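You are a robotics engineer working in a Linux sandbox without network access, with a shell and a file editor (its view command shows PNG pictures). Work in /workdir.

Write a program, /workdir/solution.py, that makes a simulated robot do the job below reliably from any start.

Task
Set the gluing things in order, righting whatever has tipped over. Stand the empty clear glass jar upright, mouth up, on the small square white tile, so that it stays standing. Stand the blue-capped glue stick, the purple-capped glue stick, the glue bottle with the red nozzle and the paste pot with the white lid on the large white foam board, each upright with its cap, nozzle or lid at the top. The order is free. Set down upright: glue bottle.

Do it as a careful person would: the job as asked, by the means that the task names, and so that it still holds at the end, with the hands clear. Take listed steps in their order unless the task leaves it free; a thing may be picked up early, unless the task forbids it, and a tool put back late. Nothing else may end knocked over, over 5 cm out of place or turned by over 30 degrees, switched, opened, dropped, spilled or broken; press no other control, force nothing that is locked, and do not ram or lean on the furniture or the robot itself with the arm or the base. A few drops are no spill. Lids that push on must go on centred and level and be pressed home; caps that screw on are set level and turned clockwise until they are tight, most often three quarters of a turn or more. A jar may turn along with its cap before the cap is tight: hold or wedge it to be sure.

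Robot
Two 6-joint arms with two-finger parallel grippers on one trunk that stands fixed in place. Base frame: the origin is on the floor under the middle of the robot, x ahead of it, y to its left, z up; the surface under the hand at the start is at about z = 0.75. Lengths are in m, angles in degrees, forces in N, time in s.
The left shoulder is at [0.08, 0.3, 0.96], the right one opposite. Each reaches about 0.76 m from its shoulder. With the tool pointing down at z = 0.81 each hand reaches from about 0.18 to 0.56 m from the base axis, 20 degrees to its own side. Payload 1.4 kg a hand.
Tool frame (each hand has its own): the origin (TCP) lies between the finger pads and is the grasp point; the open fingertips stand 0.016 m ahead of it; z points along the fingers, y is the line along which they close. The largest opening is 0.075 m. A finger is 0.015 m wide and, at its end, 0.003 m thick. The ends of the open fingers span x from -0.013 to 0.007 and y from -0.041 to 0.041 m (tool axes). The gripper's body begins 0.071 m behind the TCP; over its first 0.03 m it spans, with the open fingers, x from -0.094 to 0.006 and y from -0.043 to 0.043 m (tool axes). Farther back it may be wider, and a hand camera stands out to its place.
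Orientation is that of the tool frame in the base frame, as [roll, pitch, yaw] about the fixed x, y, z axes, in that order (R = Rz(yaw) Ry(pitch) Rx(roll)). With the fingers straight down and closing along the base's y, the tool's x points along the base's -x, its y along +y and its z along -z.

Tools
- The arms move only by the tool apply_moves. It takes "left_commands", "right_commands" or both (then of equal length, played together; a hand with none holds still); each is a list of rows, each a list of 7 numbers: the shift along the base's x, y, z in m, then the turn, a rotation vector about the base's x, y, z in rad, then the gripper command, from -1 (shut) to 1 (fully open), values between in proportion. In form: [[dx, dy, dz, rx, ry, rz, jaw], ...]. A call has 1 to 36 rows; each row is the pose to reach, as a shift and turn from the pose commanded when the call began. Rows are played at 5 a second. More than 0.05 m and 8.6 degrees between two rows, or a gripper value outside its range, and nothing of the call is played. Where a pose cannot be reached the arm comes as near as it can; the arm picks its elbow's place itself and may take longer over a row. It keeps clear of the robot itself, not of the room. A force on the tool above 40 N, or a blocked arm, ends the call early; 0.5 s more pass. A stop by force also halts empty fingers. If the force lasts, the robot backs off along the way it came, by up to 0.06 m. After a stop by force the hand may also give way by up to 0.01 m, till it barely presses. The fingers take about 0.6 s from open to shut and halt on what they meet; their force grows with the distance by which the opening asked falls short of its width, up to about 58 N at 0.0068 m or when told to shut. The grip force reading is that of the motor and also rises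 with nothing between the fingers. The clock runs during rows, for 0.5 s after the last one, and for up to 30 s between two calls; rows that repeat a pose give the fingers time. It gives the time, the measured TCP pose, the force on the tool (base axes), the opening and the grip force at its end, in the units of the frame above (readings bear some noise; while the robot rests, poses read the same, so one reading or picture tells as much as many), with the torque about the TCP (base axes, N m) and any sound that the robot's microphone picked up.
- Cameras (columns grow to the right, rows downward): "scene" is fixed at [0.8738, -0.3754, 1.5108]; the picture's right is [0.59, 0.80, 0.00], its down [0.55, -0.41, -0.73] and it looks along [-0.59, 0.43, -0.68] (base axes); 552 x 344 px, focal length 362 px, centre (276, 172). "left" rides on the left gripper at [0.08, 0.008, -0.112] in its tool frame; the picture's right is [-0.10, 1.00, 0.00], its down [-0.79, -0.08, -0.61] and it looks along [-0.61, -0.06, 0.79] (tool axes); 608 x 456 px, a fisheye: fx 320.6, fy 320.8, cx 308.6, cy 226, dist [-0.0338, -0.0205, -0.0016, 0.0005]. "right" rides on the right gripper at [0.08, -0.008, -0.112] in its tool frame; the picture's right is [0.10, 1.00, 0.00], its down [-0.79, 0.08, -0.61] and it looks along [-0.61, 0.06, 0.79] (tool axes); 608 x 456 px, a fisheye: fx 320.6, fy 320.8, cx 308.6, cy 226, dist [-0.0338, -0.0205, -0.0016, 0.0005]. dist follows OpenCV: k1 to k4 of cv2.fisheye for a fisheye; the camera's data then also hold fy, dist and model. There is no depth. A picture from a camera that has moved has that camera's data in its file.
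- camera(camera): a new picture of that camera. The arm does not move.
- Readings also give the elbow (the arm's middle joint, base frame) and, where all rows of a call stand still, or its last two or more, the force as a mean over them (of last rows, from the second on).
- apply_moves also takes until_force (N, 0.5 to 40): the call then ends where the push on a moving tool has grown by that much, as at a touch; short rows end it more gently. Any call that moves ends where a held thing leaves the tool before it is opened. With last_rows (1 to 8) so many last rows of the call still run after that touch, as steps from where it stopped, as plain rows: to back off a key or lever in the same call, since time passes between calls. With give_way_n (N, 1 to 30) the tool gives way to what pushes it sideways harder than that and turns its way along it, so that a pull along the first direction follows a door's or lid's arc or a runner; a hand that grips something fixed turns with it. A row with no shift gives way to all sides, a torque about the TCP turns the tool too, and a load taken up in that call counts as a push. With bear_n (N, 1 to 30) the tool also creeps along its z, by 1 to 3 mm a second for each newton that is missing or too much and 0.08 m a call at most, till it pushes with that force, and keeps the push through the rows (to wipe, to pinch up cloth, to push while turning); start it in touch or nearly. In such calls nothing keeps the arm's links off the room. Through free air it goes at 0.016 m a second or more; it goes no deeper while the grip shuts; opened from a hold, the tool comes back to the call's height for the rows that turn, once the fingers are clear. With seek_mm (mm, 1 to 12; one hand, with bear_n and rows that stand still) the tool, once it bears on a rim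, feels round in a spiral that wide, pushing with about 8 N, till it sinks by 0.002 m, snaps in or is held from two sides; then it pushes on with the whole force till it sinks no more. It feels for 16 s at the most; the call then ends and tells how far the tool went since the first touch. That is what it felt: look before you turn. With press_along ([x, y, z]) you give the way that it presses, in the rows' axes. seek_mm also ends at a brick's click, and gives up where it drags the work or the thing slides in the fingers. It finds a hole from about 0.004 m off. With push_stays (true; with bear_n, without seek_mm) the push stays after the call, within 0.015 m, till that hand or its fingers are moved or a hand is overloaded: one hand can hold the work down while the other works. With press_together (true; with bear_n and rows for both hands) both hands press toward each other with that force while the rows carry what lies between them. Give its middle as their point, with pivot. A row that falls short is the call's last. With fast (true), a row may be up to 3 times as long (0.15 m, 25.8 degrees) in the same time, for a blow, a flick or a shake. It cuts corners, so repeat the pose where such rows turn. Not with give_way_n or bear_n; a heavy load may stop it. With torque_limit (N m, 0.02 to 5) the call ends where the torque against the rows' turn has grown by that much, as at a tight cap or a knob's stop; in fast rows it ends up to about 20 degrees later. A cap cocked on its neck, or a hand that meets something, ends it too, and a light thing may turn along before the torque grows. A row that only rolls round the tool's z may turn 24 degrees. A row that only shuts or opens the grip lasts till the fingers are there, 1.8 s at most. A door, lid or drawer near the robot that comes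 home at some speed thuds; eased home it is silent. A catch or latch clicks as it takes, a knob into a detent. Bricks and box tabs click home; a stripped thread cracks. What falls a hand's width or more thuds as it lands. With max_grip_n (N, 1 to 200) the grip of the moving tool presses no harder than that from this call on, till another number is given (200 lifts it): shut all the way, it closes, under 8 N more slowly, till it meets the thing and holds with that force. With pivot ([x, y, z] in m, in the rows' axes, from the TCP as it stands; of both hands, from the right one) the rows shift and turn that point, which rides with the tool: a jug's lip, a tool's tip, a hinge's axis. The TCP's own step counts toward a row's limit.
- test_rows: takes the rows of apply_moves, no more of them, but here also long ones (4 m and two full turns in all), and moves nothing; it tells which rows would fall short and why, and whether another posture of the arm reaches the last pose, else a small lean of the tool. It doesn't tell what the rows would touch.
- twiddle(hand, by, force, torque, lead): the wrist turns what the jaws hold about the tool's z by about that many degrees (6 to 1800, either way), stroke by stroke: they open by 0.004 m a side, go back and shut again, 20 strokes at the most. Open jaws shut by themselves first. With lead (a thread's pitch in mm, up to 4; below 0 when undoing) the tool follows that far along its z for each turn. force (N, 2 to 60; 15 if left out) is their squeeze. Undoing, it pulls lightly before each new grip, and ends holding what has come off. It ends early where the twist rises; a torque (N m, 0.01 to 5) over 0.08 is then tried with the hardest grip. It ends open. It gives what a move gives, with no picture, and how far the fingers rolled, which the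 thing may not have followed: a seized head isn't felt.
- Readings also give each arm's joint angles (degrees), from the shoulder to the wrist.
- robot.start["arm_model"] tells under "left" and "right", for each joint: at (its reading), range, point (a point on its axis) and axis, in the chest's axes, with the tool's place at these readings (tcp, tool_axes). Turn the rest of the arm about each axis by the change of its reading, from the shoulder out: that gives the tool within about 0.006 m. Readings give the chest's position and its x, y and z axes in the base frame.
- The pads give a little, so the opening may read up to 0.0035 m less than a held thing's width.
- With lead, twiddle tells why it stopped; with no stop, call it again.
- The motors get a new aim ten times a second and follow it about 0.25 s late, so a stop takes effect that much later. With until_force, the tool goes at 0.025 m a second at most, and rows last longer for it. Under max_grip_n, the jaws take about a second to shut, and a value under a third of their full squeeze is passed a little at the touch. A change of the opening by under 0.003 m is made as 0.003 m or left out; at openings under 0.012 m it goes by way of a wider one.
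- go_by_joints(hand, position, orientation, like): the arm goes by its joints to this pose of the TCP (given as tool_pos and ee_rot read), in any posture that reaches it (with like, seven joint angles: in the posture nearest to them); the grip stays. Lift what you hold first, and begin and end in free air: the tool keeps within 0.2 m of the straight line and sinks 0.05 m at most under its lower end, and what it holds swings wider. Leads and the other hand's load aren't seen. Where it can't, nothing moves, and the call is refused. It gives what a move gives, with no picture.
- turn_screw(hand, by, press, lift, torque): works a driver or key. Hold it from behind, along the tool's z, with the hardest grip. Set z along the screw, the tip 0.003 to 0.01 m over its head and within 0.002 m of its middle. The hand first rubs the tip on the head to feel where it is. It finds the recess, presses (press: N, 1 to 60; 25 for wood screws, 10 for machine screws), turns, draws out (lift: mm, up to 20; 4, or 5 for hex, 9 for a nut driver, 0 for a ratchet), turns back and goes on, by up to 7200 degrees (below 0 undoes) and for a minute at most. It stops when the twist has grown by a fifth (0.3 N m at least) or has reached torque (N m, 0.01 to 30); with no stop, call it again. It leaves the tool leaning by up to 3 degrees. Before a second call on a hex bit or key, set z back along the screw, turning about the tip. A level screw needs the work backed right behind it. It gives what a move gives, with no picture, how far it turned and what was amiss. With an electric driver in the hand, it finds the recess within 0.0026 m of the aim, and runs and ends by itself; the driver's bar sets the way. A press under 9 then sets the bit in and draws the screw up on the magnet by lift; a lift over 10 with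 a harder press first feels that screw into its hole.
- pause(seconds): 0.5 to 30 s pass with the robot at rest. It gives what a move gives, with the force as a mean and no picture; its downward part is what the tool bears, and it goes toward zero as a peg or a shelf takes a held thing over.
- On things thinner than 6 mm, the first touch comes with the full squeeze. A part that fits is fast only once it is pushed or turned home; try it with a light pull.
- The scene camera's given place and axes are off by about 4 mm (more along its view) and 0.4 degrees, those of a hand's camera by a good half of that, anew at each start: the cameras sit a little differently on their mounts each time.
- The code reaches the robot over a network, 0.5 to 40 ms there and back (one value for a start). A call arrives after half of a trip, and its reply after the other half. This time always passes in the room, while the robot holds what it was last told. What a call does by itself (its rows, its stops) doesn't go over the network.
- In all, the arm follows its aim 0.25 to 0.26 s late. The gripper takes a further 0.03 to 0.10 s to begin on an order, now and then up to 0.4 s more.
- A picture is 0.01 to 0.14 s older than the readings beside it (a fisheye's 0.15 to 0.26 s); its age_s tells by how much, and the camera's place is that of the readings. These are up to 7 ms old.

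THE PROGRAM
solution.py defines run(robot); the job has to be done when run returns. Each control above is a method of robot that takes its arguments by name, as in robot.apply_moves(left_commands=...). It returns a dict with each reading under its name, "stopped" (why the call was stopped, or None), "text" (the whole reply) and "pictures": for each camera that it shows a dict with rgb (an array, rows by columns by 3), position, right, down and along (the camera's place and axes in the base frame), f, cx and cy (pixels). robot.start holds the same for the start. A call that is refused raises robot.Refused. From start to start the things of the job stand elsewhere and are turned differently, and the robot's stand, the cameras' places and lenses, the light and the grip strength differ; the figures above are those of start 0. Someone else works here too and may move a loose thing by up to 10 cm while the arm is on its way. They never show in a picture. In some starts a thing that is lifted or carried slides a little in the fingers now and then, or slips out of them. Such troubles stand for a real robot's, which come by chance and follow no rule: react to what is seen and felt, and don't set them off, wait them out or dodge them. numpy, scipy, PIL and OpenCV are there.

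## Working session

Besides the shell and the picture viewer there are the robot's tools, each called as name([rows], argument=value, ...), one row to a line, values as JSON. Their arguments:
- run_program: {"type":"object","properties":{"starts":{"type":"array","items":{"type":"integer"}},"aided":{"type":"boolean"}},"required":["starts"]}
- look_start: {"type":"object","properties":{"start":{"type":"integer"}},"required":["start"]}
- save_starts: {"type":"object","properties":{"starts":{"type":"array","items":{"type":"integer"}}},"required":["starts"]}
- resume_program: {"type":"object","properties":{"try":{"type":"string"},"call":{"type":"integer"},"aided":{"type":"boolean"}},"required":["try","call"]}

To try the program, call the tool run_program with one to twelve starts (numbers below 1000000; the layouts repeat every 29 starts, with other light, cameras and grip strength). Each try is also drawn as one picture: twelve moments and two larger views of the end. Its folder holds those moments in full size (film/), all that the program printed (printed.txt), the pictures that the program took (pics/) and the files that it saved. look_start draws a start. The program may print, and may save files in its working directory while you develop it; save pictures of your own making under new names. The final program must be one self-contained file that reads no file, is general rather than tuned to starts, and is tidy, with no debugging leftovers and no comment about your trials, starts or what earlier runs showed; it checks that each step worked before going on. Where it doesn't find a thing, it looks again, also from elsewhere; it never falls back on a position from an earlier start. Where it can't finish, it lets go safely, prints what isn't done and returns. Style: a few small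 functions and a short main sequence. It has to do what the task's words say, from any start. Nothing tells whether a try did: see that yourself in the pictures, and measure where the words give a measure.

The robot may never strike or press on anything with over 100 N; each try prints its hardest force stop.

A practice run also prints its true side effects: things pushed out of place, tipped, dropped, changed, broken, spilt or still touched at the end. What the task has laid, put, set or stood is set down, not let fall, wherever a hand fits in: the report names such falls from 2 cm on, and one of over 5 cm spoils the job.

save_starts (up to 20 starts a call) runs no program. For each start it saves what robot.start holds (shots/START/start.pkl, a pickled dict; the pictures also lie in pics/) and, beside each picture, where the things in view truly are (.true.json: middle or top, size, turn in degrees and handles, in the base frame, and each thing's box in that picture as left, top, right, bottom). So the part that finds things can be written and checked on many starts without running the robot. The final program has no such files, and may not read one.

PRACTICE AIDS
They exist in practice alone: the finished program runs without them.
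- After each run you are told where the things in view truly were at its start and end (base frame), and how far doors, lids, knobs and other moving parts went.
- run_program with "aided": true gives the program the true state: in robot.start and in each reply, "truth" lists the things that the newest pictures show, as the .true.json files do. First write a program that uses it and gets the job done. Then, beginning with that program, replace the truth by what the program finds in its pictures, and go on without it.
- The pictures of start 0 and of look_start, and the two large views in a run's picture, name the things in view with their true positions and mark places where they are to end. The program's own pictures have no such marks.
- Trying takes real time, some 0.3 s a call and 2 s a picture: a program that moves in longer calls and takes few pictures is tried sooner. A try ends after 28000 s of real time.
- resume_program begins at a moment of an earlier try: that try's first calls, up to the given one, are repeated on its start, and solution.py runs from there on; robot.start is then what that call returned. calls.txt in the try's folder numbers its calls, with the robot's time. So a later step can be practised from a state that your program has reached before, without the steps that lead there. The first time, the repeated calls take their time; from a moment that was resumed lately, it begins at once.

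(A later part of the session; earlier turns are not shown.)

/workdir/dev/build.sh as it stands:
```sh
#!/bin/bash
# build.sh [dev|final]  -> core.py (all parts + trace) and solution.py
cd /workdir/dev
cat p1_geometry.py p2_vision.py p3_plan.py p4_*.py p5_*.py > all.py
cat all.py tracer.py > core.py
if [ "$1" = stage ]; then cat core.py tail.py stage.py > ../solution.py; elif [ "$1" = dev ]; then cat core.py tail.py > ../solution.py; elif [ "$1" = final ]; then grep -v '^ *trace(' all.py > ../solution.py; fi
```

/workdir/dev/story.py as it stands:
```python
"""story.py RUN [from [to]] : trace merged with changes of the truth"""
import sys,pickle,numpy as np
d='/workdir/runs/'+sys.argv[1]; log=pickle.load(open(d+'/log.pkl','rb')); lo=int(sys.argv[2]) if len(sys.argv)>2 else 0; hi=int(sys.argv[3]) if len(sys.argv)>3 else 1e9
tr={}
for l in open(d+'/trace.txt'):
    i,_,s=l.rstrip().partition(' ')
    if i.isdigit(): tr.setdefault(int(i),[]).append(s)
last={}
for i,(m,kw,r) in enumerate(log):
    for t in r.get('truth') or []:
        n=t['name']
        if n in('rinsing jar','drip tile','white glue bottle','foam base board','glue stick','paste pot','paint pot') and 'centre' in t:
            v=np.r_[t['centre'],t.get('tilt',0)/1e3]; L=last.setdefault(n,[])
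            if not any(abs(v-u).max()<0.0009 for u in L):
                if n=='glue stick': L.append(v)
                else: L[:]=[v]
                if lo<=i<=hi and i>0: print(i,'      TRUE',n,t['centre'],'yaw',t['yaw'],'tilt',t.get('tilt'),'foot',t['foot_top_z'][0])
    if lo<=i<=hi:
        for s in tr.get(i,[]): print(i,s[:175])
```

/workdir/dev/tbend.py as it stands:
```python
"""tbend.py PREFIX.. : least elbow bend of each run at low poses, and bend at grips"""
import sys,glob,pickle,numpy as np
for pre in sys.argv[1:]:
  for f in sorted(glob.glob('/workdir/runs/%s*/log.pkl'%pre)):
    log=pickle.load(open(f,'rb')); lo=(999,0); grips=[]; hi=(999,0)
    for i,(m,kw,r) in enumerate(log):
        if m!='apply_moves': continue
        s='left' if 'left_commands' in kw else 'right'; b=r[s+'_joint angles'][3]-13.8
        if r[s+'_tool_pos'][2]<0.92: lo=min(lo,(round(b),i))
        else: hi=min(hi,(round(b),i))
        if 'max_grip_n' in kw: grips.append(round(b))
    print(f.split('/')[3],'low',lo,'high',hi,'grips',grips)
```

run_program(starts=[50,52,57,58,59,60,61,62], aided=true)

```text
start 50: the program ran to its end; ended at 839 s after 389 calls; force stops 0; side effects: none; picture: runs/024_start50/film.png
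truly, at the start (base frame, m): rinsing jar middle [0.541, 0.395, 0.782], turned -89.0 degrees; drip tile middle [0.316, 0.313, 0.753], turned -123.0 degrees; white glue bottle middle [0.465, 0.181, 0.837], turned 95.0 degrees; foam base board top [0.38, -0.026, 0.755], turned -90.0 degrees; glue stick middle [0.53, -0.066, 0.791], turned -90.0 degrees; glue stick middle [0.55, 0.024, 0.791], turned -90.0 degrees; paste pot middle [0.39, 0.174, 0.775], turned -90.0 degrees; paper swim ring middle [0.58, -0.285, 0.75], its own corners [[0.569, -0.274, 0.75], [0.569, -0.296, 0.75], [0.591, -0.296, 0.75], [0.591, -0.274, 0.75]], 100% lying open; paper swim ring middle [0.585, -0.215, 0.75], its own corners [[0.574, -0.204, 0.75], [0.574, -0.226, 0.75], [0.596, -0.226, 0.75], [0.596, -0.204, 0.75]], 100% lying open; glue stick cap middle [0.53, -0.066, 0.822], turned -90.0 degrees; wooden parasol stand middle [0.65, -0.245, 0.763], turned -90.0 degrees; paint pot lid middle [0.43, 0.394, 0.797], turned -90.0 degrees; blue glue stick knob middle [0.53, -0.066, 0.756], turned to -0.0 degrees (shut 0.0, open 720.0); paint pot middle [0.43, 0.394, 0.775], turned -90.0 degrees; foam base board middle [0.38, -0.026, 0.752], turned -90.0 degrees; glue stick cap middle [0.55, 0.024, 0.822], turned -90.0 degrees
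truly, at the end (base frame, m): rinsing jar middle [0.314, 0.316, 0.8], turned -149.0 degrees; drip tile middle [0.316, 0.313, 0.753], turned -123.0 degrees; white glue bottle middle [0.383, 0.008, 0.842], turned 59.0 degrees; foam base board top [0.38, -0.026, 0.755], turned -90.0 degrees; glue stick middle [0.417, -0.101, 0.796], turned -104.0 degrees; glue stick middle [0.415, -0.035, 0.796], turned -164.0 degrees; paste pot middle [0.345, -0.104, 0.78], turned -74.0 degrees; paint pot lid middle [0.43, 0.394, 0.797], turned -90.0 degrees; paint pot middle [0.43, 0.394, 0.775], turned -90.0 degrees
truly, parts that move: blue glue stick knob turns from 0 (shut) to 720 (open) degrees: -0 at the start, -0 to -0 on the way, -0 at the end; purple glue stick knob turns from 0 (shut) to 720 (open) degrees: -0 at the start, -0 to -0 on the way, 0 at the end; black binder clip jaw turns from 0 (shut) to 38 (open) degrees: -0 at the start, -0 to -0 on the way, -0 at the end; black binder clip upper wire turns from 0 (shut) to 160 (open) degrees: -0 at the start, -0 to -0 on the way, -0 at the end; hot glue rod slides from 0 (shut) to 45 (open) mm: 0 at the start, 0 to 0 on the way, 0 at the end
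Looking again, since the paste pot is not seen in its place.
Looking again, since the paste pot is not seen in its place.
All things stand in their places.

start 52: the program ran to its end; ended at 751 s after 373 calls; force stops 0; side effects: none; picture: runs/024_start52/film.png
truly, at the start (base frame, m): rinsing jar middle [0.541, 0.381, 0.782], turned -89.0 degrees; drip tile middle [0.34, 0.397, 0.753], turned -66.0 degrees; white glue bottle middle [0.499, 0.106, 0.837], turned -85.0 degrees; foam base board top [0.38, -0.04, 0.755], turned -90.0 degrees; glue stick middle [0.53, -0.08, 0.791], turned -90.0 degrees; glue stick middle [0.55, 0.01, 0.791], turned -90.0 degrees; paste pot middle [0.39, 0.16, 0.775], turned -90.0 degrees; paper swim ring middle [0.58, -0.285, 0.75], its own corners [[0.569, -0.274, 0.75], [0.569, -0.296, 0.75], [0.591, -0.296, 0.75], [0.591, -0.274, 0.75]], 100% lying open; paper swim ring middle [0.585, -0.215, 0.75], its own corners [[0.574, -0.204, 0.75], [0.574, -0.226, 0.75], [0.596, -0.226, 0.75], [0.596, -0.204, 0.75]], 100% lying open; glue stick cap middle [0.53, -0.08, 0.822], turned -90.0 degrees; paint pot lid middle [0.43, 0.38, 0.797], turned -90.0 degrees; paint pot middle [0.43, 0.38, 0.775], turned -90.0 degrees; wooden parasol stand middle [0.65, -0.245, 0.763], turned -90.0 degrees; blue glue stick knob middle [0.53, -0.08, 0.756], turned to -0.0 degrees (shut 0.0, open 720.0); foam base board middle [0.38, -0.04, 0.752], turned -90.0 degrees; glue stick cap middle [0.55, 0.01, 0.822], turned -90.0 degrees
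truly, at the end (base frame, m): rinsing jar middle [0.34, 0.395, 0.8], turned -15.0 degrees; drip tile middle [0.34, 0.397, 0.753], turned -67.0 degrees; white glue bottle middle [0.38, 0.032, 0.842], turned -127.0 degrees; glue stick middle [0.416, -0.115, 0.796], turned -134.0 degrees; glue stick middle [0.416, -0.046, 0.796], turned -31.0 degrees; paste pot middle [0.343, -0.053, 0.78], turned -75.0 degrees; paint pot lid middle [0.43, 0.38, 0.797], turned -90.0 degrees; paint pot middle [0.43, 0.38, 0.775], turned -90.0 degrees
truly, parts that move: blue glue stick knob turns from 0 (shut) to 720 (open) degrees: -0 at the start, -0 to -0 on the way, 0 at the end; purple glue stick knob turns from 0 (shut) to 720 (open) degrees: -0 at the start, -0 to 0.3 on the way, 0.2 at the end; black binder clip jaw turns from 0 (shut) to 38 (open) degrees: -0 at the start, -0 to -0 on the way, -0 at the end; black binder clip upper wire turns from 0 (shut) to 160 (open) degrees: -0 at the start, -0 to -0 on the way, -0 at the end; black binder clip lower wire turns from 0 (shut) to 160 (open) degrees: -0 at the start, -0 to -0 on the way, -0 at the end
Looking again, since stopped in row 5 (left hand): the held thing left the tool; the commanded pose is now the measured one.
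All things stand in their places.

start 57: the program ran to its end; ended at 645 s after 326 calls; force stops 0; side effects: none; picture: runs/024_start57/film.png
truly, at the start (base frame, m): rinsing jar middle [0.591, 0.258, 0.782], turned -89.0 degrees; drip tile middle [0.379, 0.229, 0.753], turned -11.0 degrees; white glue bottle middle [0.548, -0.066, 0.837], turned 89.0 degrees; foam base board top [0.43, -0.163, 0.755], turned -90.0 degrees; glue stick middle [0.58, -0.203, 0.791], turned -90.0 degrees; glue stick middle [0.6, -0.113, 0.791], turned -90.0 degrees; paste pot middle [0.44, 0.037, 0.775], turned -90.0 degrees; paint pot lid middle [0.48, 0.257, 0.797], turned -90.0 degrees; paint pot middle [0.48, 0.257, 0.775], turned -90.0 degrees; foam base board middle [0.43, -0.163, 0.752], turned -90.0 degrees; glue stick cap middle [0.58, -0.203, 0.822], turned -90.0 degrees; blue glue stick knob middle [0.58, -0.203, 0.756], turned to -0.0 degrees (shut 0.0, open 720.0); paper swim ring middle [0.635, -0.315, 0.75], its own corners [[0.624, -0.304, 0.75], [0.624, -0.326, 0.75], [0.646, -0.326, 0.75], [0.646, -0.304, 0.75]], 100% lying open; paste pot lid middle [0.44, 0.037, 0.797], turned -90.0 degrees; glue stick cap middle [0.6, -0.113, 0.822], turned -90.0 degrees; paper swim ring middle [0.63, -0.385, 0.75], its own corners [[0.619, -0.374, 0.75], [0.619, -0.396, 0.75], [0.641, -0.396, 0.75], [0.641, -0.374, 0.75]], 100% lying open
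truly, at the end (base frame, m): rinsing jar middle [0.379, 0.229, 0.8], turned -166.0 degrees; drip tile middle [0.379, 0.229, 0.753], turned -11.0 degrees; white glue bottle middle [0.434, -0.091, 0.842], turned 134.0 degrees; foam base board top [0.43, -0.163, 0.755], turned -90.0 degrees; glue stick middle [0.467, -0.238, 0.796], turned -90.0 degrees; glue stick middle [0.393, -0.234, 0.796], turned -60.0 degrees; paste pot middle [0.396, -0.176, 0.78], turned -90.0 degrees; glue stick cap middle [0.393, -0.234, 0.827], turned -60.0 degrees; glue stick cap middle [0.467, -0.238, 0.827], turned -90.0 degrees; paint pot lid middle [0.48, 0.257, 0.797], turned -90.0 degrees; purple glue stick knob middle [0.393, -0.234, 0.761], turned to 0.1 degrees (shut 0.0, open 720.0); paint pot middle [0.48, 0.257, 0.775], turned -90.0 degrees
truly, parts that move: blue glue stick knob turns from 0 (shut) to 720 (open) degrees: -0 at the start, -0 to -0 on the way, -0 at the end; purple glue stick knob turns from 0 (shut) to 720 (open) degrees: -0 at the start, -0 to 0.1 on the way, 0.1 at the end; black binder clip jaw turns from 0 (shut) to 38 (open) degrees: -0 at the start, -0 to -0 on the way, -0 at the end; black binder clip upper wire turns from 0 (shut) to 160 (open) degrees: -0 at the start, -0 to -0 on the way, -0 at the end
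All things stand in their places.

start 58: the program ran to its end; ended at 773 s after 368 calls; force stops 0; side effects: none; picture: runs/024_start58/film.png
truly, at the start (base frame, m): rinsing jar middle [0.541, 0.225, 0.782], turned -89.0 degrees; drip tile middle [0.345, 0.175, 0.753], turned -171.0 degrees; white glue bottle middle [0.5, -0.013, 0.837], turned -85.0 degrees; foam base board top [0.38, -0.196, 0.755], turned -90.0 degrees; glue stick middle [0.53, -0.236, 0.791], turned -90.0 degrees; glue stick middle [0.55, -0.146, 0.791], turned -90.0 degrees; paste pot middle [0.39, 0.004, 0.775], turned -90.0 degrees; paint pot lid middle [0.43, 0.224, 0.797], turned -90.0 degrees; paint pot middle [0.43, 0.224, 0.775], turned -90.0 degrees; glue stick cap middle [0.53, -0.236, 0.822], turned -90.0 degrees; foam base board middle [0.38, -0.196, 0.752], turned -90.0 degrees; blue glue stick knob middle [0.53, -0.236, 0.756], turned to -0.0 degrees (shut 0.0, open 720.0); glue stick cap middle [0.55, -0.146, 0.822], turned -90.0 degrees; paper swim ring middle [0.58, -0.285, 0.75], its own corners [[0.569, -0.274, 0.75], [0.569, -0.296, 0.75], [0.591, -0.296, 0.75], [0.591, -0.274, 0.75]], 100% lying open; paper swim ring middle [0.585, -0.215, 0.75], its own corners [[0.574, -0.204, 0.75], [0.574, -0.226, 0.75], [0.596, -0.226, 0.75], [0.596, -0.204, 0.75]], 100% lying open; wooden parasol stand middle [0.65, -0.245, 0.763], turned -90.0 degrees
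truly, at the end (base frame, m): rinsing jar middle [0.347, 0.169, 0.8], turned -170.0 degrees; drip tile middle [0.345, 0.175, 0.753], turned -171.0 degrees; white glue bottle middle [0.381, -0.125, 0.842], turned -34.0 degrees; foam base board top [0.381, -0.196, 0.755], turned -90.0 degrees; glue stick middle [0.416, -0.275, 0.796], turned -60.0 degrees; glue stick middle [0.422, -0.197, 0.796], turned -75.0 degrees; paste pot middle [0.35, -0.208, 0.78], turned -105.0 degrees; glue stick cap middle [0.416, -0.275, 0.827], turned -60.0 degrees; blue glue stick knob middle [0.416, -0.275, 0.761], turned to 0.2 degrees (shut 0.0, open 720.0); paste pot lid middle [0.35, -0.208, 0.802], turned -105.0 degrees; paint pot lid middle [0.43, 0.224, 0.797], turned -90.0 degrees; glue stick cap middle [0.422, -0.197, 0.827], turned -75.0 degrees; paint pot middle [0.43, 0.224, 0.775], turned -90.0 degrees
truly, parts that move: blue glue stick knob turns from 0 (shut) to 720 (open) degrees: -0 at the start, -0 to 0.2 on the way, 0.2 at the end; hot glue rod slides from 0 (shut) to 45 (open) mm: 0 at the start, 0 to 0 on the way, 0 at the end; purple glue stick knob turns from 0 (shut) to 720 (open) degrees: -0 at the start, -0 to -0 on the way, -0 at the end; black binder clip jaw turns from 0 (shut) to 38 (open) degrees: -0 at the start, -0 to -0 on the way, -0 at the end; black binder clip upper wire turns from 0 (shut) to 160 (open) degrees: -0 at the start, -0 to -0 on the way, -0 at the end; black binder clip lower wire turns from 0 (shut) to 160 (open) degrees: -0 at the start, -0 to -0 on the way, -0 at the end
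Looking again, since the jar has moved.
All things stand in their places.

start 59: the program ran to its end; ended at 759 s after 393 calls; force stops 0; side effects: none; picture: runs/024_start59/film.png
truly, at the start (base frame, m): rinsing jar middle [0.591, 0.31, 0.782], turned -89.0 degrees; drip tile middle [0.415, 0.205, 0.753], turned 69.0 degrees; white glue bottle middle [0.558, 0.082, 0.837], turned 168.0 degrees; foam base board top [0.43, -0.111, 0.755], turned -90.0 degrees; glue stick middle [0.58, -0.151, 0.791], turned -90.0 degrees; glue stick middle [0.6, -0.061, 0.791], turned -90.0 degrees; paste pot middle [0.44, 0.089, 0.775], turned -90.0 degrees; foam base board middle [0.43, -0.111, 0.752], turned -90.0 degrees; glue stick cap middle [0.58, -0.151, 0.822], turned -90.0 degrees; blue glue stick knob middle [0.58, -0.151, 0.756], turned to -0.0 degrees (shut 0.0, open 720.0); paper swim ring middle [0.63, -0.335, 0.75], its own corners [[0.619, -0.324, 0.75], [0.619, -0.346, 0.75], [0.641, -0.346, 0.75], [0.641, -0.324, 0.75]], 100% lying open; paper swim ring middle [0.635, -0.265, 0.75], its own corners [[0.624, -0.254, 0.75], [0.624, -0.276, 0.75], [0.646, -0.276, 0.75], [0.646, -0.254, 0.75]], 100% lying open; paint pot lid middle [0.48, 0.309, 0.797], turned -90.0 degrees; paint pot middle [0.48, 0.309, 0.775], turned -90.0 degrees; glue stick cap middle [0.6, -0.061, 0.822], turned -90.0 degrees; wooden parasol stand middle [0.7, -0.295, 0.763], turned -90.0 degrees
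truly, at the end (base frame, m): rinsing jar middle [0.42, 0.204, 0.8], turned -123.0 degrees; drip tile middle [0.415, 0.205, 0.753], turned 69.0 degrees; white glue bottle middle [0.43, -0.035, 0.842], turned 155.0 degrees; foam base board top [0.431, -0.111, 0.755], turned -90.0 degrees; glue stick middle [0.469, -0.186, 0.796], turned -90.0 degrees; glue stick middle [0.466, -0.116, 0.796], turned -165.0 degrees; paste pot middle [0.401, -0.118, 0.78], turned -120.0 degrees; paint pot lid middle [0.48, 0.309, 0.797], turned -90.0 degrees; paint pot middle [0.48, 0.309, 0.775], turned -90.0 degrees
truly, parts that move: blue glue stick knob turns from 0 (shut) to 720 (open) degrees: -0 at the start, -0 to -0 on the way, 0 at the end; purple glue stick knob turns from 0 (shut) to 720 (open) degrees: -0 at the start, -0 to -0 on the way, 0 at the end; black binder clip jaw turns from 0 (shut) to 38 (open) degrees: -0 at the start, -0 to -0 on the way, -0 at the end; black binder clip upper wire turns from 0 (shut) to 160 (open) degrees: -0 at the start, -0 to -0 on the way, -0 at the end; black binder clip lower wire turns from 0 (shut) to 160 (open) degrees: -0 at the start, -0 to -0 on the way, -0 at the end
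Looking again, since stopped in row 6 (left hand): the held thing left the tool; the commanded pose is now the measured one.
All things stand in their places.

start 60: the program ran to its end; ended at 918 s after 455 calls; force stops 0; side effects: none; picture: runs/024_start60/film.png
truly, at the start (base frame, m): rinsing jar middle [0.591, 0.252, 0.782], turned -89.0 degrees; drip tile middle [0.457, 0.122, 0.753], turned 120.0 degrees; white glue bottle middle [0.562, 0.066, 0.837], turned -178.0 degrees; foam base board top [0.43, -0.169, 0.755], turned -90.0 degrees; glue stick middle [0.58, -0.209, 0.791], turned -90.0 degrees; glue stick middle [0.6, -0.119, 0.791], turned -90.0 degrees; paste pot middle [0.44, 0.031, 0.775], turned -90.0 degrees; paint pot lid middle [0.48, 0.251, 0.797], turned -90.0 degrees; paint pot middle [0.48, 0.251, 0.775], turned -90.0 degrees; foam base board middle [0.43, -0.169, 0.752], turned -90.0 degrees; glue stick cap middle [0.58, -0.209, 0.822], turned -90.0 degrees; blue glue stick knob middle [0.58, -0.209, 0.756], turned to -0.0 degrees (shut 0.0, open 720.0); paper swim ring middle [0.635, -0.315, 0.75], its own corners [[0.624, -0.304, 0.75], [0.624, -0.326, 0.75], [0.646, -0.326, 0.75], [0.646, -0.304, 0.75]], 100% lying open; glue stick cap middle [0.6, -0.119, 0.822], turned -90.0 degrees; paper swim ring middle [0.63, -0.385, 0.75], its own corners [[0.619, -0.374, 0.75], [0.619, -0.396, 0.75], [0.641, -0.396, 0.75], [0.641, -0.374, 0.75]], 100% lying open; paste pot lid middle [0.44, 0.031, 0.797], turned -90.0 degrees
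truly, at the end (base frame, m): rinsing jar middle [0.459, 0.123, 0.8], turned 135.0 degrees; drip tile middle [0.457, 0.122, 0.753], turned 120.0 degrees; white glue bottle middle [0.437, -0.105, 0.842], turned -154.0 degrees; foam base board top [0.431, -0.169, 0.755], turned -90.0 degrees; glue stick middle [0.467, -0.242, 0.796], turned -149.0 degrees; glue stick middle [0.468, -0.176, 0.796], turned -149.0 degrees; paste pot middle [0.397, -0.178, 0.78], turned -2.0 degrees; glue stick cap middle [0.467, -0.242, 0.827], turned -149.0 degrees; paint pot lid middle [0.48, 0.251, 0.797], turned -90.0 degrees; paint pot middle [0.48, 0.251, 0.775], turned -90.0 degrees
truly, parts that move: blue glue stick knob turns from 0 (shut) to 720 (open) degrees: -0 at the start, -0 to -0 on the way, 0 at the end; purple glue stick knob turns from 0 (shut) to 720 (open) degrees: -0 at the start, -0 to -0 on the way, -0 at the end; black binder clip jaw turns from 0 (shut) to 38 (open) degrees: -0 at the start, -0 to -0 on the way, -0 at the end; black binder clip upper wire turns from 0 (shut) to 160 (open) degrees: -0 at the start, -0 to -0 on the way, -0 at the end
Looking again, since stopped in row 3 (right hand): the held thing left the tool; the commanded pose is now the measured one.
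Looking again, since the jar has come down off its place.
All things stand in their places.

start 61: the program ran to its end; ended at 701 s after 344 calls; force stops 0; side effects: none; picture: runs/024_start61/film.png
truly, at the start (base frame, m): rinsing jar middle [0.541, 0.182, 0.782], turned -89.0 degrees; drip tile middle [0.448, 0.09, 0.753], turned 137.0 degrees; white glue bottle middle [0.473, -0.069, 0.837], turned -81.0 degrees; foam base board top [0.38, -0.239, 0.755], turned -90.0 degrees; glue stick middle [0.53, -0.279, 0.791], turned -90.0 degrees; glue stick middle [0.55, -0.189, 0.791], turned -90.0 degrees; paste pot middle [0.39, -0.039, 0.775], turned -90.0 degrees; glue stick cap middle [0.53, -0.279, 0.822], turned -90.0 degrees; foam base board middle [0.38, -0.239, 0.752], turned -90.0 degrees; paint pot lid middle [0.43, 0.181, 0.797], turned -90.0 degrees; paint pot middle [0.43, 0.181, 0.775], turned -90.0 degrees; blue glue stick knob middle [0.53, -0.279, 0.756], turned to -0.0 degrees (shut 0.0, open 720.0); glue stick cap middle [0.55, -0.189, 0.822], turned -90.0 degrees; paper swim ring middle [0.58, -0.335, 0.75], its own corners [[0.569, -0.324, 0.75], [0.569, -0.346, 0.75], [0.591, -0.346, 0.75], [0.591, -0.324, 0.75]], 100% lying open; paper swim ring middle [0.585, -0.265, 0.75], its own corners [[0.574, -0.254, 0.75], [0.574, -0.276, 0.75], [0.596, -0.276, 0.75], [0.596, -0.254, 0.75]], 100% lying open; paste pot lid middle [0.39, -0.039, 0.797], turned -90.0 degrees
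truly, at the end (base frame, m): rinsing jar middle [0.45, 0.094, 0.8], turned -26.0 degrees; drip tile middle [0.448, 0.09, 0.753], turned 137.0 degrees; white glue bottle middle [0.379, -0.167, 0.842], turned -48.0 degrees; foam base board top [0.381, -0.239, 0.755], turned -90.0 degrees; glue stick middle [0.418, -0.315, 0.796], turned -76.0 degrees; glue stick middle [0.418, -0.246, 0.796], turned -75.0 degrees; paste pot middle [0.345, -0.248, 0.78], turned -90.0 degrees; glue stick cap middle [0.418, -0.315, 0.827], turned -76.0 degrees; blue glue stick knob middle [0.418, -0.315, 0.761], turned to 0.3 degrees (shut 0.0, open 720.0); paste pot lid middle [0.345, -0.248, 0.802], turned -90.0 degrees; glue stick cap middle [0.418, -0.246, 0.827], turned -75.0 degrees; foam base board middle [0.381, -0.239, 0.752], turned -90.0 degrees; purple glue stick knob middle [0.418, -0.246, 0.761], turned to -0.0 degrees (shut 0.0, open 720.0)
truly, parts that move: blue glue stick knob turns from 0 (shut) to 720 (open) degrees: -0 at the start, -0 to 0.4 on the way, 0.3 at the end; hot glue rod slides from 0 (shut) to 45 (open) mm: 0 at the start, 0 to 0 on the way, 0 at the end; purple glue stick knob turns from 0 (shut) to 720 (open) degrees: -0 at the start, -0 to -0 on the way, -0 at the end; black binder clip jaw turns from 0 (shut) to 38 (open) degrees: -0 at the start, -0 to -0 on the way, -0 at the end; black binder clip upper wire turns from 0 (shut) to 160 (open) degrees: -0 at the start, -0 to -0 on the way, -0 at the end; black binder clip lower wire turns from 0 (shut) to 160 (open) degrees: -0 at the start, -0 to -0 on the way, -0 at the end
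Looking again, since the paste pot has come down off its place.
All things stand in their places.

start 62: the program ran to its end; ended at 639 s after 330 calls; force stops 0; side effects: none; picture: runs/024_start62/film.png
truly, at the start (base frame, m): rinsing jar middle [0.591, 0.248, 0.782], turned -89.0 degrees; drip tile middle [0.367, 0.232, 0.753], turned 143.0 degrees; white glue bottle middle [0.555, -0.013, 0.837], turned -108.0 degrees; foam base board top [0.43, -0.173, 0.755], turned -90.0 degrees; glue stick middle [0.58, -0.213, 0.791], turned -90.0 degrees; glue stick middle [0.6, -0.123, 0.791], turned -90.0 degrees; paste pot middle [0.44, 0.027, 0.775], turned -90.0 degrees; paint pot lid middle [0.48, 0.247, 0.797], turned -90.0 degrees; paint pot middle [0.48, 0.247, 0.775], turned -90.0 degrees; foam base board middle [0.43, -0.173, 0.752], turned -90.0 degrees; glue stick cap middle [0.58, -0.213, 0.822], turned -90.0 degrees; blue glue stick knob middle [0.58, -0.213, 0.756], turned to -0.0 degrees (shut 0.0, open 720.0); paper swim ring middle [0.635, -0.315, 0.75], its own corners [[0.624, -0.304, 0.75], [0.624, -0.326, 0.75], [0.646, -0.326, 0.75], [0.646, -0.304, 0.75]], 100% lying open; glue stick cap middle [0.6, -0.123, 0.822], turned -90.0 degrees; paper swim ring middle [0.63, -0.385, 0.75], its own corners [[0.619, -0.374, 0.75], [0.619, -0.396, 0.75], [0.641, -0.396, 0.75], [0.641, -0.374, 0.75]], 100% lying open; paste pot lid middle [0.44, 0.027, 0.797], turned -90.0 degrees
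truly, at the end (base frame, m): rinsing jar middle [0.368, 0.232, 0.8], turned -165.0 degrees; drip tile middle [0.367, 0.232, 0.753], turned 143.0 degrees; white glue bottle middle [0.434, -0.11, 0.842], turned -163.0 degrees; foam base board top [0.431, -0.173, 0.755], turned -90.0 degrees; glue stick middle [0.467, -0.249, 0.796], turned -91.0 degrees; glue stick middle [0.468, -0.18, 0.796], turned -180.0 degrees; paste pot middle [0.401, -0.184, 0.78], turned -105.0 degrees; glue stick cap middle [0.467, -0.249, 0.827], turned -91.0 degrees; paint pot lid middle [0.48, 0.247, 0.797], turned -90.0 degrees; blue glue stick knob middle [0.467, -0.249, 0.761], turned to -0.0 degrees (shut 0.0, open 720.0); paste pot lid middle [0.401, -0.184, 0.802], turned -105.0 degrees
truly, parts that move: blue glue stick knob turns from 0 (shut) to 720 (open) degrees: -0 at the start, -0 to -0 on the way, -0 at the end; purple glue stick knob turns from 0 (shut) to 720 (open) degrees: -0 at the start, -0 to -0 on the way, 0 at the end; black binder clip jaw turns from 0 (shut) to 38 (open) degrees: -0 at the start, -0 to -0 on the way, -0 at the end; black binder clip upper wire turns from 0 (shut) to 160 (open) degrees: -0 at the start, -0 to -0 on the way, -0 at the end; black binder clip lower wire turns from 0 (shut) to 160 (open) degrees: -0 at the start, -0 to -0 on the way, -0 at the end
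All things stand in their places.
```

```bash
cd /workdir/dev && ./build.sh final; grep -h RSS ../runs/024_*/trace.txt | tr '\n' ';'; echo; python rep.py 024 2>&1 | sed -E 's/[0-9]+:mouth 0(, |$)//g' | grep -v settles | cut -c1-600; python tbend.py 024
```

```text
389 RSS 228 cpu 84;373 RSS 229 cpu 75;326 RSS 229 cpu 70;368 RSS 228 cpu 73;393 RSS 229 cpu 67;455 RSS 228 cpu 83;344 RSS 228 cpu 71;330 RSS 229 cpu 62;
024_start50 49:blue/R2 86:purp/L2 132:past/L4 [138 TROUBLE the paste pot is not seen in its place] 156:past/L4 [165 TROUBLE the paste pot is not seen in its place] 183:bott/L2 217:jar/L15 263:jar/L5 309:past/L7
   low 49:mouth 0.388, 49:mouth 0.4392, 99:purp 0.32, 137:past 0.23, 156:mouth 0.2674, 161:past 0.24, 164:past 0.13, 183:mouth 0.2346, 217:bott 0.33, 228:jar 0.42, 389:mouth 0.2329, 
   held 328:past 30mm 0.44/-0.01
024_start52 49:blue/R2 91:purp/R5 132:past/L4 167:bott/L1 206:jar/L14 [221 STOP stopped in row 5 (left hand): the held thing left the tool; the c] [222 STOP stopped in row 2 (left hand): the held thing left the tool; the c] [228 TROUBLE stopped in row 5 (left hand): the held thing left the tool; th] 243:jar/L14 281:jar/L8
   low 49:mouth 0.2338, 167:past 0.41, 217:jar 0.36, 373:mouth 0.36, 
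   held 195:bott 2mm 0.71/0.50, 302:jar 31mm 0.25/0.01, 322:jar 0mm 0.30/0.20
024_start57 46:blue/R2 81:past/L4 117:bott/R2 160:purp/R6 202:jar/L14 250:jar/L4
   low 46:mouth 0.4067, 94:past 0.19, 151:boar 0.37, 174:purp 0.41, 326:mouth 0.3738, 
024_start58 46:blue/R2 83:purp/R2 119:past/R4 156:bott/R2 201:jar/L14 244:jar/R5 [250 TROUBLE the jar has moved] 275:jar/R6
   low 46:mouth 0.5069, 188:boar 0.42, 250:Sjar* 0.66, 275:Sjar* 0.74, 335:jar 0.39, 368:mouth 0.3599, 
   held 306:jar 23mm 0.21/-0.01, 321:jar 0mm 0.27/0.07
024_start59 46:blue/R2 88:purp/R3 136:past/R4 176:bott/R3 217:jar/L14 264:jar/L6 [283 STOP stopped in row 6 (left hand): the held thing left the tool; the c] [291 TROUBLE stopped in row 6 (left hand): the held thing left the tool; th] 308:jar/L6
   low 46:mouth 0.4708, 207:boar 0.34, 393:mouth 0.3997, 
   held 163:past 3mm 0.43/-0.05
024_start60 46:blue/R2 86:purp/R2 131:past/R4 [152 STOP stopped in row 3 (right hand): the held thing left the tool; the ] [155 TROUBLE stopped in row 3 (right hand): the held thing left the tool; t] 179:past/R4 218:bott/L2 256:jar/L11 297:jar/L6 [344 TROUBLE the jar has come down off its place] 369:jar/L4
   low 46:mouth 0.4086, 179:Spast* 0.93, 179:mouth 0.2756, 244:boar 0.41, 344:jar 0.29, 369:Sjar* 0.68, 455:mouth 0.05829, 
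   held 316:jar 0mm 0.23/0.03, 406:jar 0mm 0.31/0.11
024_start61 46:blue/R2 83:purp/R2 120:past/L4 [163 TROUBLE the paste pot has come down off its place] 180:bott/R1 214:jar/L12 256:jar/R4
   low 46:mouth 0.4914, 180:mouth 0.2732, 203:boar 0.42, 344:mouth 0.2665, 
   held 198:bott 2mm 0.78/0.53, 285:jar 0mm 0.38/0.18
024_start62 46:blue/R2 81:purp/R3 124:past/R4 164:bott/L2 211:jar/L14 253:jar/L5
   low 46:mouth 0.4429, 330:mouth 0.2094, 
024_start50 low (46, 339) high (53, 38) grips [58, 54, 90, 51, 67, 103]
024_start52 low (33, 109) high (47, 239) grips [71, 39, 109, 72, 75, 75, 60]
024_start57 low (44, 223) high (52, 139) grips [63, 94, 59, 52, 48, 78]
024_start58 low (38, 307) high (43, 11) grips [82, 55, 73, 67, 72, 113]
024_start59 low (44, 108) high (46, 195) grips [58, 48, 62, 52, 63, 71, 64]
024_start60 low (50, 231) high (42, 238) grips [74, 57, 67, 73, 50, 58, 72, 120]
024_start61 low (36, 260) high (53, 319) grips [78, 58, 100, 76, 66, 54]
024_start62 low (49, 229) high (52, 11) grips [67, 58, 66, 66, 53, 69]
```

```bash
cd /workdir/dev && f() { python story.py $@ | grep -v "search \(paint\|bott\|tile\|board\)\|settle\|lower" | cut -c1-150; echo; }; f 024_start50 322 345; f 024_start52 296 310; f 024_start58 300 314; f 024_start60 310 372
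```

```text
322       TRUE paste pot [0.39, 0.172, 0.775] yaw -90.0 tilt 0 foot 0.75
322 grip paste pot 0.0498
325       TRUE paste pot [0.389, 0.173, 0.776] yaw -74.0 tilt 1 foot 0.75
326       TRUE paste pot [0.392, 0.172, 0.78] yaw -74.0 tilt 0 foot 0.755
328 slide paste pot 30 0.4393 -0.006574 0.4393
328 held paste pot (0.3948 0.1541 0.7596 h-15.1 t-0.0 l-0) 46.5
329       TRUE paste pot [0.393, 0.172, 0.809] yaw -74.0 tilt 0 foot 0.784
331 slide paste pot 0 1.018 0.818 0.1897
331 held paste pot (0.3949 0.1548 0.7881 h-15.0 t0.1 l-0) 46.5
332       TRUE paste pot [0.284, 0.056, 0.816] yaw -72.0 tilt 1 foot 0.791
333       TRUE paste pot [0.283, 0.055, 0.815] yaw -72.0 tilt 1 foot 0.789
335 slide paste pot 0 1.033 0.8327 0.1875
335 held paste pot (0.2823 0.0372 0.7931 h-13.3 t1.4 l-1) 46.5
336       TRUE paste pot [0.341, -0.086, 0.813] yaw -75.0 tilt 0 foot 0.788
338 slide paste pot 0 0.8257 0.6257 0.2893
338 held paste pot (0.3400 -0.1040 0.7954 h-15.2 t0.3 l-0) 46.5
338 sight board (0.3800 -0.0291 0.7500 h180.1 t-0.0 l-0) (0.3835 -0.0458 0.7512 h180.4 t-0.0 l-0) 0.6205
339       TRUE paste pot [0.349, -0.101, 0.813] yaw -74.0 tilt 1 foot 0.787
340       TRUE paste pot [0.347, -0.101, 0.809] yaw -74.0 tilt 1 foot 0.784
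341       TRUE paste pot [0.345, -0.102, 0.808] yaw -74.0 tilt 1 foot 0.782
342       TRUE paste pot [0.345, -0.102, 0.811] yaw -74.0 tilt 1 foot 0.785
343       TRUE paste pot [0.344, -0.102, 0.786] yaw -74.0 tilt 1 foot 0.761
344       TRUE paste pot [0.343, -0.101, 0.781] yaw -74.0 tilt 1 foot 0.755
345       TRUE paste pot [0.345, -0.104, 0.78] yaw -74.0 tilt 0 foot 0.755

296       TRUE rinsing jar [0.461, 0.292, 0.783] yaw -165.0 tilt 91 foot 0.749
296 grip jar 0.065
299       TRUE rinsing jar [0.461, 0.286, 0.788] yaw -164.0 tilt 91 foot 0.753
300       TRUE rinsing jar [0.461, 0.287, 0.799] yaw -164.0 tilt 91 foot 0.763
302 slide jar 31 0.2456 0.006256 0.2456
302 held jar (0.4446 0.3405 0.7917 h-74.3 t89.8 l-1) 64.1
303       TRUE rinsing jar [0.461, 0.286, 0.83] yaw -164.0 tilt 91 foot 0.795
305 slide jar 0 0.9444 0.7444 0.2196
305 held jar (0.4449 0.3396 0.8233 h-74.5 t89.8 l-1) 64.1
306       TRUE rinsing jar [0.408, 0.236, 0.848] yaw -130.0 tilt 71 foot 0.8
307       TRUE rinsing jar [0.407, 0.236, 0.844] yaw -129.0 tilt 71 foot 0.796
309 slide jar 0 0.9054 0.7054 0.1216
309 held jar (0.3727 0.2712 0.8212 h-40.8 t69.9 l2) 64.1
310       TRUE rinsing jar [0.402, 0.197, 0.853] yaw -91.0 tilt 49 foot 0.796

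300 slide jar 0 0.7732 0.5732 0.1309
300 held jar (0.3387 -0.0088 0.8282 h21.0 t-56.2 l-13) 65.7
301       TRUE rinsing jar [0.35, -0.001, 0.843] yaw -130.0 tilt 25 foot 0.788
302       TRUE rinsing jar [0.346, -0.003, 0.84] yaw -130.0 tilt 24 foot 0.785
303       TRUE rinsing jar [0.347, -0.002, 0.841] yaw -130.0 tilt 24 foot 0.786
304       TRUE rinsing jar [0.347, -0.002, 0.842] yaw -130.0 tilt 24 foot 0.787
306 slide jar 23 0.2134 -0.01496 0.2134
306 held jar (0.3618 -0.0138 0.7792 h-20.2 t-23.5 l-6) 65.4
307       TRUE rinsing jar [0.349, -0.002, 0.867] yaw -130.0 tilt 24 foot 0.812
308       TRUE rinsing jar [0.348, -0.002, 0.868] yaw -130.0 tilt 24 foot 0.812
309       TRUE rinsing jar [0.347, -0.002, 0.867] yaw -126.0 tilt 23 foot 0.813
311 slide jar 0 0.7793 0.5793 0.3366
311 held jar (0.3617 -0.0136 0.8048 h-20.2 t-23.6 l-6) 65
312       TRUE rinsing jar [0.325, 0.031, 0.876] yaw -164.0 tilt 18 foot 0.823
313       TRUE rinsing jar [0.326, 0.034, 0.877] yaw -164.0 tilt 17 foot 0.824

310       TRUE rinsing jar [0.457, 0.397, 0.783] yaw 15.0 tilt 90 foot 0.748
310 grip jar 0.0646
313       TRUE rinsing jar [0.457, 0.392, 0.803] yaw 22.0 tilt 42 foot 0.744
314       TRUE rinsing jar [0.459, 0.393, 0.81] yaw 22.0 tilt 42 foot 0.751
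316 slide jar 0 0.2329 0.03287 0.06899
316 held jar (0.4690 0.3564 0.8222 h104.7 t89.8 l0) 64.6
317       TRUE rinsing jar [0.399, 0.37, 0.829] yaw -15.0 tilt 16 foot 0.777
318       TRUE rinsing jar [0.398, 0.368, 0.827] yaw -16.0 tilt 15 foot 0.775
320 slide jar 0 0.5231 0.3231 0.3286
320 held jar (0.3819 0.3324 0.8197 h64.6 t63.7 l-2) 64.6
321       TRUE rinsing jar [0.383, 0.283, 0.834] yaw -55.0 tilt 7 foot 0.785
322       TRUE rinsing jar [0.384, 0.283, 0.834] yaw -55.0 tilt 7 foot 0.785
324 slide jar 0 0.4284 0.2284 0.1853
324 held jar (0.3560 0.2689 0.8109 h23.8 t40.9 l-1) 64.6
325       TRUE rinsing jar [0.392, 0.189, 0.833] yaw -97.0 tilt 24 foot 0.777
326       TRUE rinsing jar [0.395, 0.184, 0.834] yaw -97.0 tilt 25 foot 0.777
327       TRUE rinsing jar [0.395, 0.185, 0.834] yaw -97.0 tilt 25 foot 0.777
329 slide jar 0 0.482 0.282 0.2109
329 held jar (0.3748 0.1900 0.8017 h-18.1 t23.1 l-1) 64.3
330       TRUE rinsing jar [0.457, 0.117, 0.831] yaw -141.0 tilt 48 foot 0.772
331       TRUE rinsing jar [0.461, 0.116, 0.834] yaw -141.0 tilt 49 foot 0.775
332       TRUE rinsing jar [0.46, 0.116, 0.834] yaw -141.0 tilt 49 foot 0.775
334 slide jar 0 0.4165 0.2165 0.1863
334 held jar (0.4595 0.1224 0.7948 h-60.1 t-0.2 l0) 64.3
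334 sight tile (0.4581 0.1223 0.7500 h29.9 t-0.0 l-0) (0.4631 0.1192 0.7477 h29.9 t-0.0 l-0) 0.721
335       TRUE rinsing jar [0.466, 0.112, 0.84] yaw -141.0 tilt 49 foot 0.782
336       TRUE rinsing jar [0.464, 0.112, 0.838] yaw -141.0 tilt 48 foot 0.779
337       TRUE rinsing jar [0.463, 0.112, 0.834] yaw -141.0 tilt 48 foot 0.776
338       TRUE rinsing jar [0.464, 0.112, 0.807] yaw -141.0 tilt 48 foot 0.749
339       TRUE rinsing jar [0.466, 0.111, 0.807] yaw -141.0 tilt 49 foot 0.749
341       TRUE rinsing jar [0.442, 0.136, 0.788] yaw -146.0 tilt 91 foot 0.755
344 sight jar (0.4581 0.1223 0.7560 h-60.0 t0.0 l0) (0.4480 0.1343 0.7580 h-60.0 t-0.0 l0) 0.2854
344 TROUBLE the jar has come down off its place
369 mouth 0
369 mouth 0
369 search jar True 5 (0.4674 0.1001 0.7890 h123.9 t90.0 l-0) [0.32 0.21 0.23 0.15 0.13 0.68 0.64 0.28 0.61]
369 mouth 0.8771
369 plan jar left 3.897 (0.4395 0.1416 0.7890 h-56.1 t130.0 l0) (0.4585 0.1209 0.8060 h-135.0 t220.0 l0)
```

```bash
cd /workdir/dev && python story.py 024_start50 0 185 | grep -v "settle\|lower\|slide\|held" | cut -c1-170 | head -70; cat tcal.py | head -40
```

```text
6 search board False 1 (0.3860 -0.0246 0.7500 h179.7 t-0.0 l-0) [0.84 0.84 0.84 0.34]
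6 mouth 0
49 search bottle False 0 (0.4640 0.1765 0.7500 h3.2 t-0.0 l-0) [0.62 0.59 0.54 0.24 0.15 0.17 0.18 0.14]
49 mouth 0
49 search blue stick False 0 (0.5308 -0.0692 0.7500 h-4.2 t-0.0 l0) [0.7  0.17 0.21 0.27 0.25 0.21 0.23 0.19]
49 mouth 0
49 search purple stick False 0 (0.5501 0.0232 0.7500 h4.8 t-0.0 l-0) [0.7  0.14 0.16 0.01 0.08 0.23 0.37 0.28]
49 mouth 0
49 search tile False 2 (0.3178 0.3099 0.7500 h58.4 t0.0 l0) [0.78 0.78 0.79 0.65]
49 mouth 0
49 search paste pot False 0 (0.3892 0.1705 0.7500 h6.3 t-0.0 l-0) [0.75 0.25 0.37 0.09 0.4  0.56 0.58 0.48]
49 mouth 0.388
49 search paint pot False 0 (0.4275 0.3869 0.7500 h5.9 t0.0 l0) [0.66 0.61 0.6  0.1  0.54 0.42 0.46 0.34]
49 mouth 0
49 search jar False 4 (0.4924 0.3861 0.7830 h2.3 t90.0 l0) [0.22 0.22 0.17 0.16 0.62 0.49 0.37 0.4 ]
49 mouth 0.4392
49 plan blue stick right 2.074 (0.5293 -0.0693 0.7930 h90.0 t140.0 l0) (0.4151 -0.1041 0.7980 h75.0 t140.0 l0)
53 search blue stick True 0 (0.5292 -0.0658 0.7500 h10.1 t-0.0 l0) [1.2  0.81 0.23 0.11 0.09 0.08 0.14 0.33 0.38]
55 sight blue stick (0.5293 -0.0693 0.7500 h90.0 t-0.0 l0) (0.5295 -0.0673 0.7507 h90.0 t-0.0 l0) 0.7294
58 sight blue stick (0.5295 -0.0673 0.7500 h90.0 t-0.0 l0) (0.5293 -0.0649 0.7497 h90.0 t-0.0 l0) 0.8363
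61 sight blue stick (0.5293 -0.0649 0.7500 h90.0 t-0.0 l0) (0.5292 -0.0636 0.7492 h90.0 t-0.0 l0) 0.6393
62       TRUE glue stick [0.533, -0.066, 0.791] yaw -90.0 tilt 0 foot 0.762
62 grip blue stick 0.0192
65       TRUE glue stick [0.531, -0.067, 0.822] yaw -90.0 tilt 1 foot 0.793
66       TRUE glue stick [0.533, -0.066, 0.831] yaw -90.0 tilt 1 foot 0.802
69       TRUE glue stick [0.416, -0.105, 0.843] yaw -104.0 tilt 1 foot 0.814
70       TRUE glue stick [0.417, -0.104, 0.842] yaw -104.0 tilt 1 foot 0.813
72       TRUE glue stick [0.416, -0.104, 0.839] yaw -104.0 tilt 0 foot 0.81
74 sight board (0.3800 -0.0291 0.7500 h180.1 t-0.0 l-0) (0.3792 -0.0262 0.7492 h179.8 t-0.0 l0) 0.6815
75       TRUE glue stick [0.414, -0.103, 0.837] yaw -104.0 tilt 0 foot 0.807
76       TRUE glue stick [0.416, -0.103, 0.837] yaw -105.0 tilt 0 foot 0.808
77       TRUE glue stick [0.415, -0.103, 0.808] yaw -105.0 tilt 0 foot 0.779
78       TRUE glue stick [0.414, -0.102, 0.803] yaw -104.0 tilt 0 foot 0.774
79       TRUE glue stick [0.415, -0.103, 0.8] yaw -105.0 tilt 0 foot 0.771
80       TRUE glue stick [0.415, -0.102, 0.796] yaw -104.0 tilt 0 foot 0.767
81       TRUE glue stick [0.416, -0.102, 0.796] yaw -104.0 tilt 0 foot 0.767
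82       TRUE glue stick [0.416, -0.101, 0.796] yaw -104.0 tilt 1 foot 0.767
83       TRUE glue stick [0.417, -0.101, 0.796] yaw -104.0 tilt 0 foot 0.767
86 sight blue stick (0.4151 -0.1041 0.7550 h75.0 t0.0 l0) (0.4160 -0.1048 0.7550 h75.0 t-0.0 l0) 0.5426
86 plan purple stick left 2.281 (0.5487 0.0220 0.7930 h15.0 t135.0 l0) (0.4150 -0.0341 0.7980 h-60.0 t135.0 l0)
91 search purple stick True 0 (0.5626 0.0145 0.7500 h22.7 t-0.0 l-0) [1.05 0.65 0.51 0.33 0.63 0.56 0.52 0.41 0.41]
93 sight purple stick (0.5487 0.0220 0.7500 h15.0 t-0.0 l0) (0.5516 0.0130 0.7528 h15.0 t-0.0 l-0) 0.5844
96 sight purple stick (0.5516 0.0130 0.7500 h15.0 t-0.0 l-0) (0.5542 0.0129 0.7526 h15.0 t-0.0 l-0) 0.5815
99 sight purple stick (0.5542 0.0129 0.7500 h15.0 t-0.0 l-0) (0.5530 0.0124 0.7529 h15.0 t-0.0 l-0) 0.3213
104       TRUE glue stick [0.549, 0.027, 0.791] yaw -89.0 tilt 0 foot 0.762
104 grip purple stick 0.0192
107       TRUE glue stick [0.548, 0.028, 0.818] yaw -89.0 tilt 1 foot 0.788
108       TRUE glue stick [0.55, 0.026, 0.831] yaw -89.0 tilt 0 foot 0.802
109       TRUE glue stick [0.551, 0.026, 0.831] yaw -89.0 tilt 0 foot 0.802
110       TRUE glue stick [0.55, 0.026, 0.829] yaw -89.0 tilt 0 foot 0.8
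113       TRUE glue stick [0.483, 0.022, 0.832] yaw -126.0 tilt 1 foot 0.803
114       TRUE glue stick [0.483, 0.022, 0.833] yaw -126.0 tilt 1 foot 0.803
116       TRUE glue stick [0.415, -0.023, 0.842] yaw -164.0 tilt 1 foot 0.812
117       TRUE glue stick [0.415, -0.023, 0.84] yaw -165.0 tilt 1 foot 0.811
118       TRUE glue stick [0.415, -0.022, 0.838] yaw -165.0 tilt 1 foot 0.809
120 sight board (0.3800 -0.0291 0.7500 h180.1 t-0.0 l-0) (0.3805 -0.0390 0.7488 h180.0 t-0.0 l-0) 0.5844
121       TRUE glue stick [0.415, -0.031, 0.835] yaw -164.0 tilt 1 foot 0.806
122       TRUE glue stick [0.414, -0.033, 0.836] yaw -164.0 tilt 1 foot 0.807
123       TRUE glue stick [0.412, -0.032, 0.807] yaw -164.0 tilt 1 foot 0.778
124       TRUE glue stick [0.412, -0.034, 0.804] yaw -165.0 tilt 1 foot 0.774
125       TRUE glue stick [0.414, -0.032, 0.799] yaw -164.0 tilt 1 foot 0.77
126       TRUE glue stick [0.413, -0.034, 0.797] yaw -165.0 tilt 1 foot 0.767
127       TRUE glue stick [0.413, -0.034, 0.796] yaw -165.0 tilt 1 foot 0.767
128       TRUE glue stick [0.414, -0.034, 0.796] yaw -164.0 tilt 1 foot 0.767
129       TRUE glue stick [0.415, -0.034, 0.796] yaw -164.0 tilt 0 foot 0.767
132 sight purple stick (0.4150 -0.0341 0.7550 h-60.0 t0.0 l0) (0.4143 -0.0370 0.7536 h-60.0 t-0.0 l-0) 0.5875
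132 plan paste pot left 4.39 (0.3891 0.1685 0.7780 h15.0 t140.0 l0) (0.3450 -0.0392 0.7830 h-45.0 t140.0 l0)
135 search paste pot True 0 (0.3876 0.1626 0.7500 h32.5 t-0.0 l0) [ 0.75  0.08  0.16  0.04 -0.16  0.12  0.2   0.11  0.19]
137 sight paste pot (0.3891 0.1685 0.7500 h15.0 t-0.0 l0) (0.3979 0.1644 0.7462 h15.0 t-0.0 l0) 0.2294
138 TROUBLE the paste pot is not seen in its place
from replay import *
np.set_printoptions(precision=1,suppress=True,linewidth=200)
def pinned(views,arms,P):
    keep=core.PLACE_SPREAD; core.PLACE_SPREAD=[3e-4,3e-4,1e-5,0.02,1e-5,1e-5]
    calibrate(views,arms,{k:v.copy() for k,v in P.items()},(20,10,6,3,2)); core.PLACE_SPREAD=keep
def handerr(a,ref):
    out=[]
    for p in np.array([[0.55,0.15,0.79,-0.3,150*DEG],[0.38,0.2,0.8,-0.8,150*DEG],[0.4,-0.05,0.8,-0.8,130*DEG],[0.4,0.1,0.78,-1.3,220*DEG],[0.55,0.25,0.78,0,160*DEG]]):
        p=np.r_[p*[1,a.sign,1,a.sign,1],0]; t,R=a.as_read(p); keep=a.offsets; a.offsets=ref; t2,R2=a.corrected(t,R); a.offsets=keep
        out.append(np.r_[(t2-p[:3])*1e3,Rotation.from_matrix(R2@frame(p).T).as_rotvec(degrees=True)])
    return np.array(out)
def first(b,views):
    for a in b.arms: a.camera+=camera_shift([v for v in views if v.arm is a])
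    for v in views: v.place(v.error)
    b.world.things['board'],sc=search(b.world,views[:1],'board')
fe=lambda e:'%s'%(e[:6]/DEG)
if __name__=='__main__':
 for name in sys.argv[1:]:
    L=Log(name);b=Bench(L);views=L.views(b)[:11];w=b.world;P=L.truth0
    t=time.time()
    first(b,views)
    print([a.camera*1e3 for a in b.arms])
    calibrate(views,b.arms,w.things,(40,25,12,6,3));print(name,'cal %.1fs'%(time.time()-t))
    for n in ('bottle','blue stick','purple stick','tile','paste pot'):
        t=time.time();w.things[n],sc=search(w,views,n)
    o1=[a.offsets.copy() for a in b.arms]
    t=time.time();calibrate(views,b.arms,w.things,(6,3,2));print('  after %.1fs'%(time.time()-t),*[(w.things[n]-P[n])[:2]*1e3 for n in w.things])
    sheet([draw(v,w.things) for v in views],'t.png',4,0.8)
    o2=[a.offsets.copy() for a in b.arms]
    pinned(views,b.arms,P)
    for a,p,q in zip(b.arms,o1,o2):
        ref=a.offsets.copy(); print('  ',a.side,fe(ref))
        for o in (p,q): a.offsets=o; print('      ',fe(o),'max hand err',abs(handerr(a,ref)).max(0))
```

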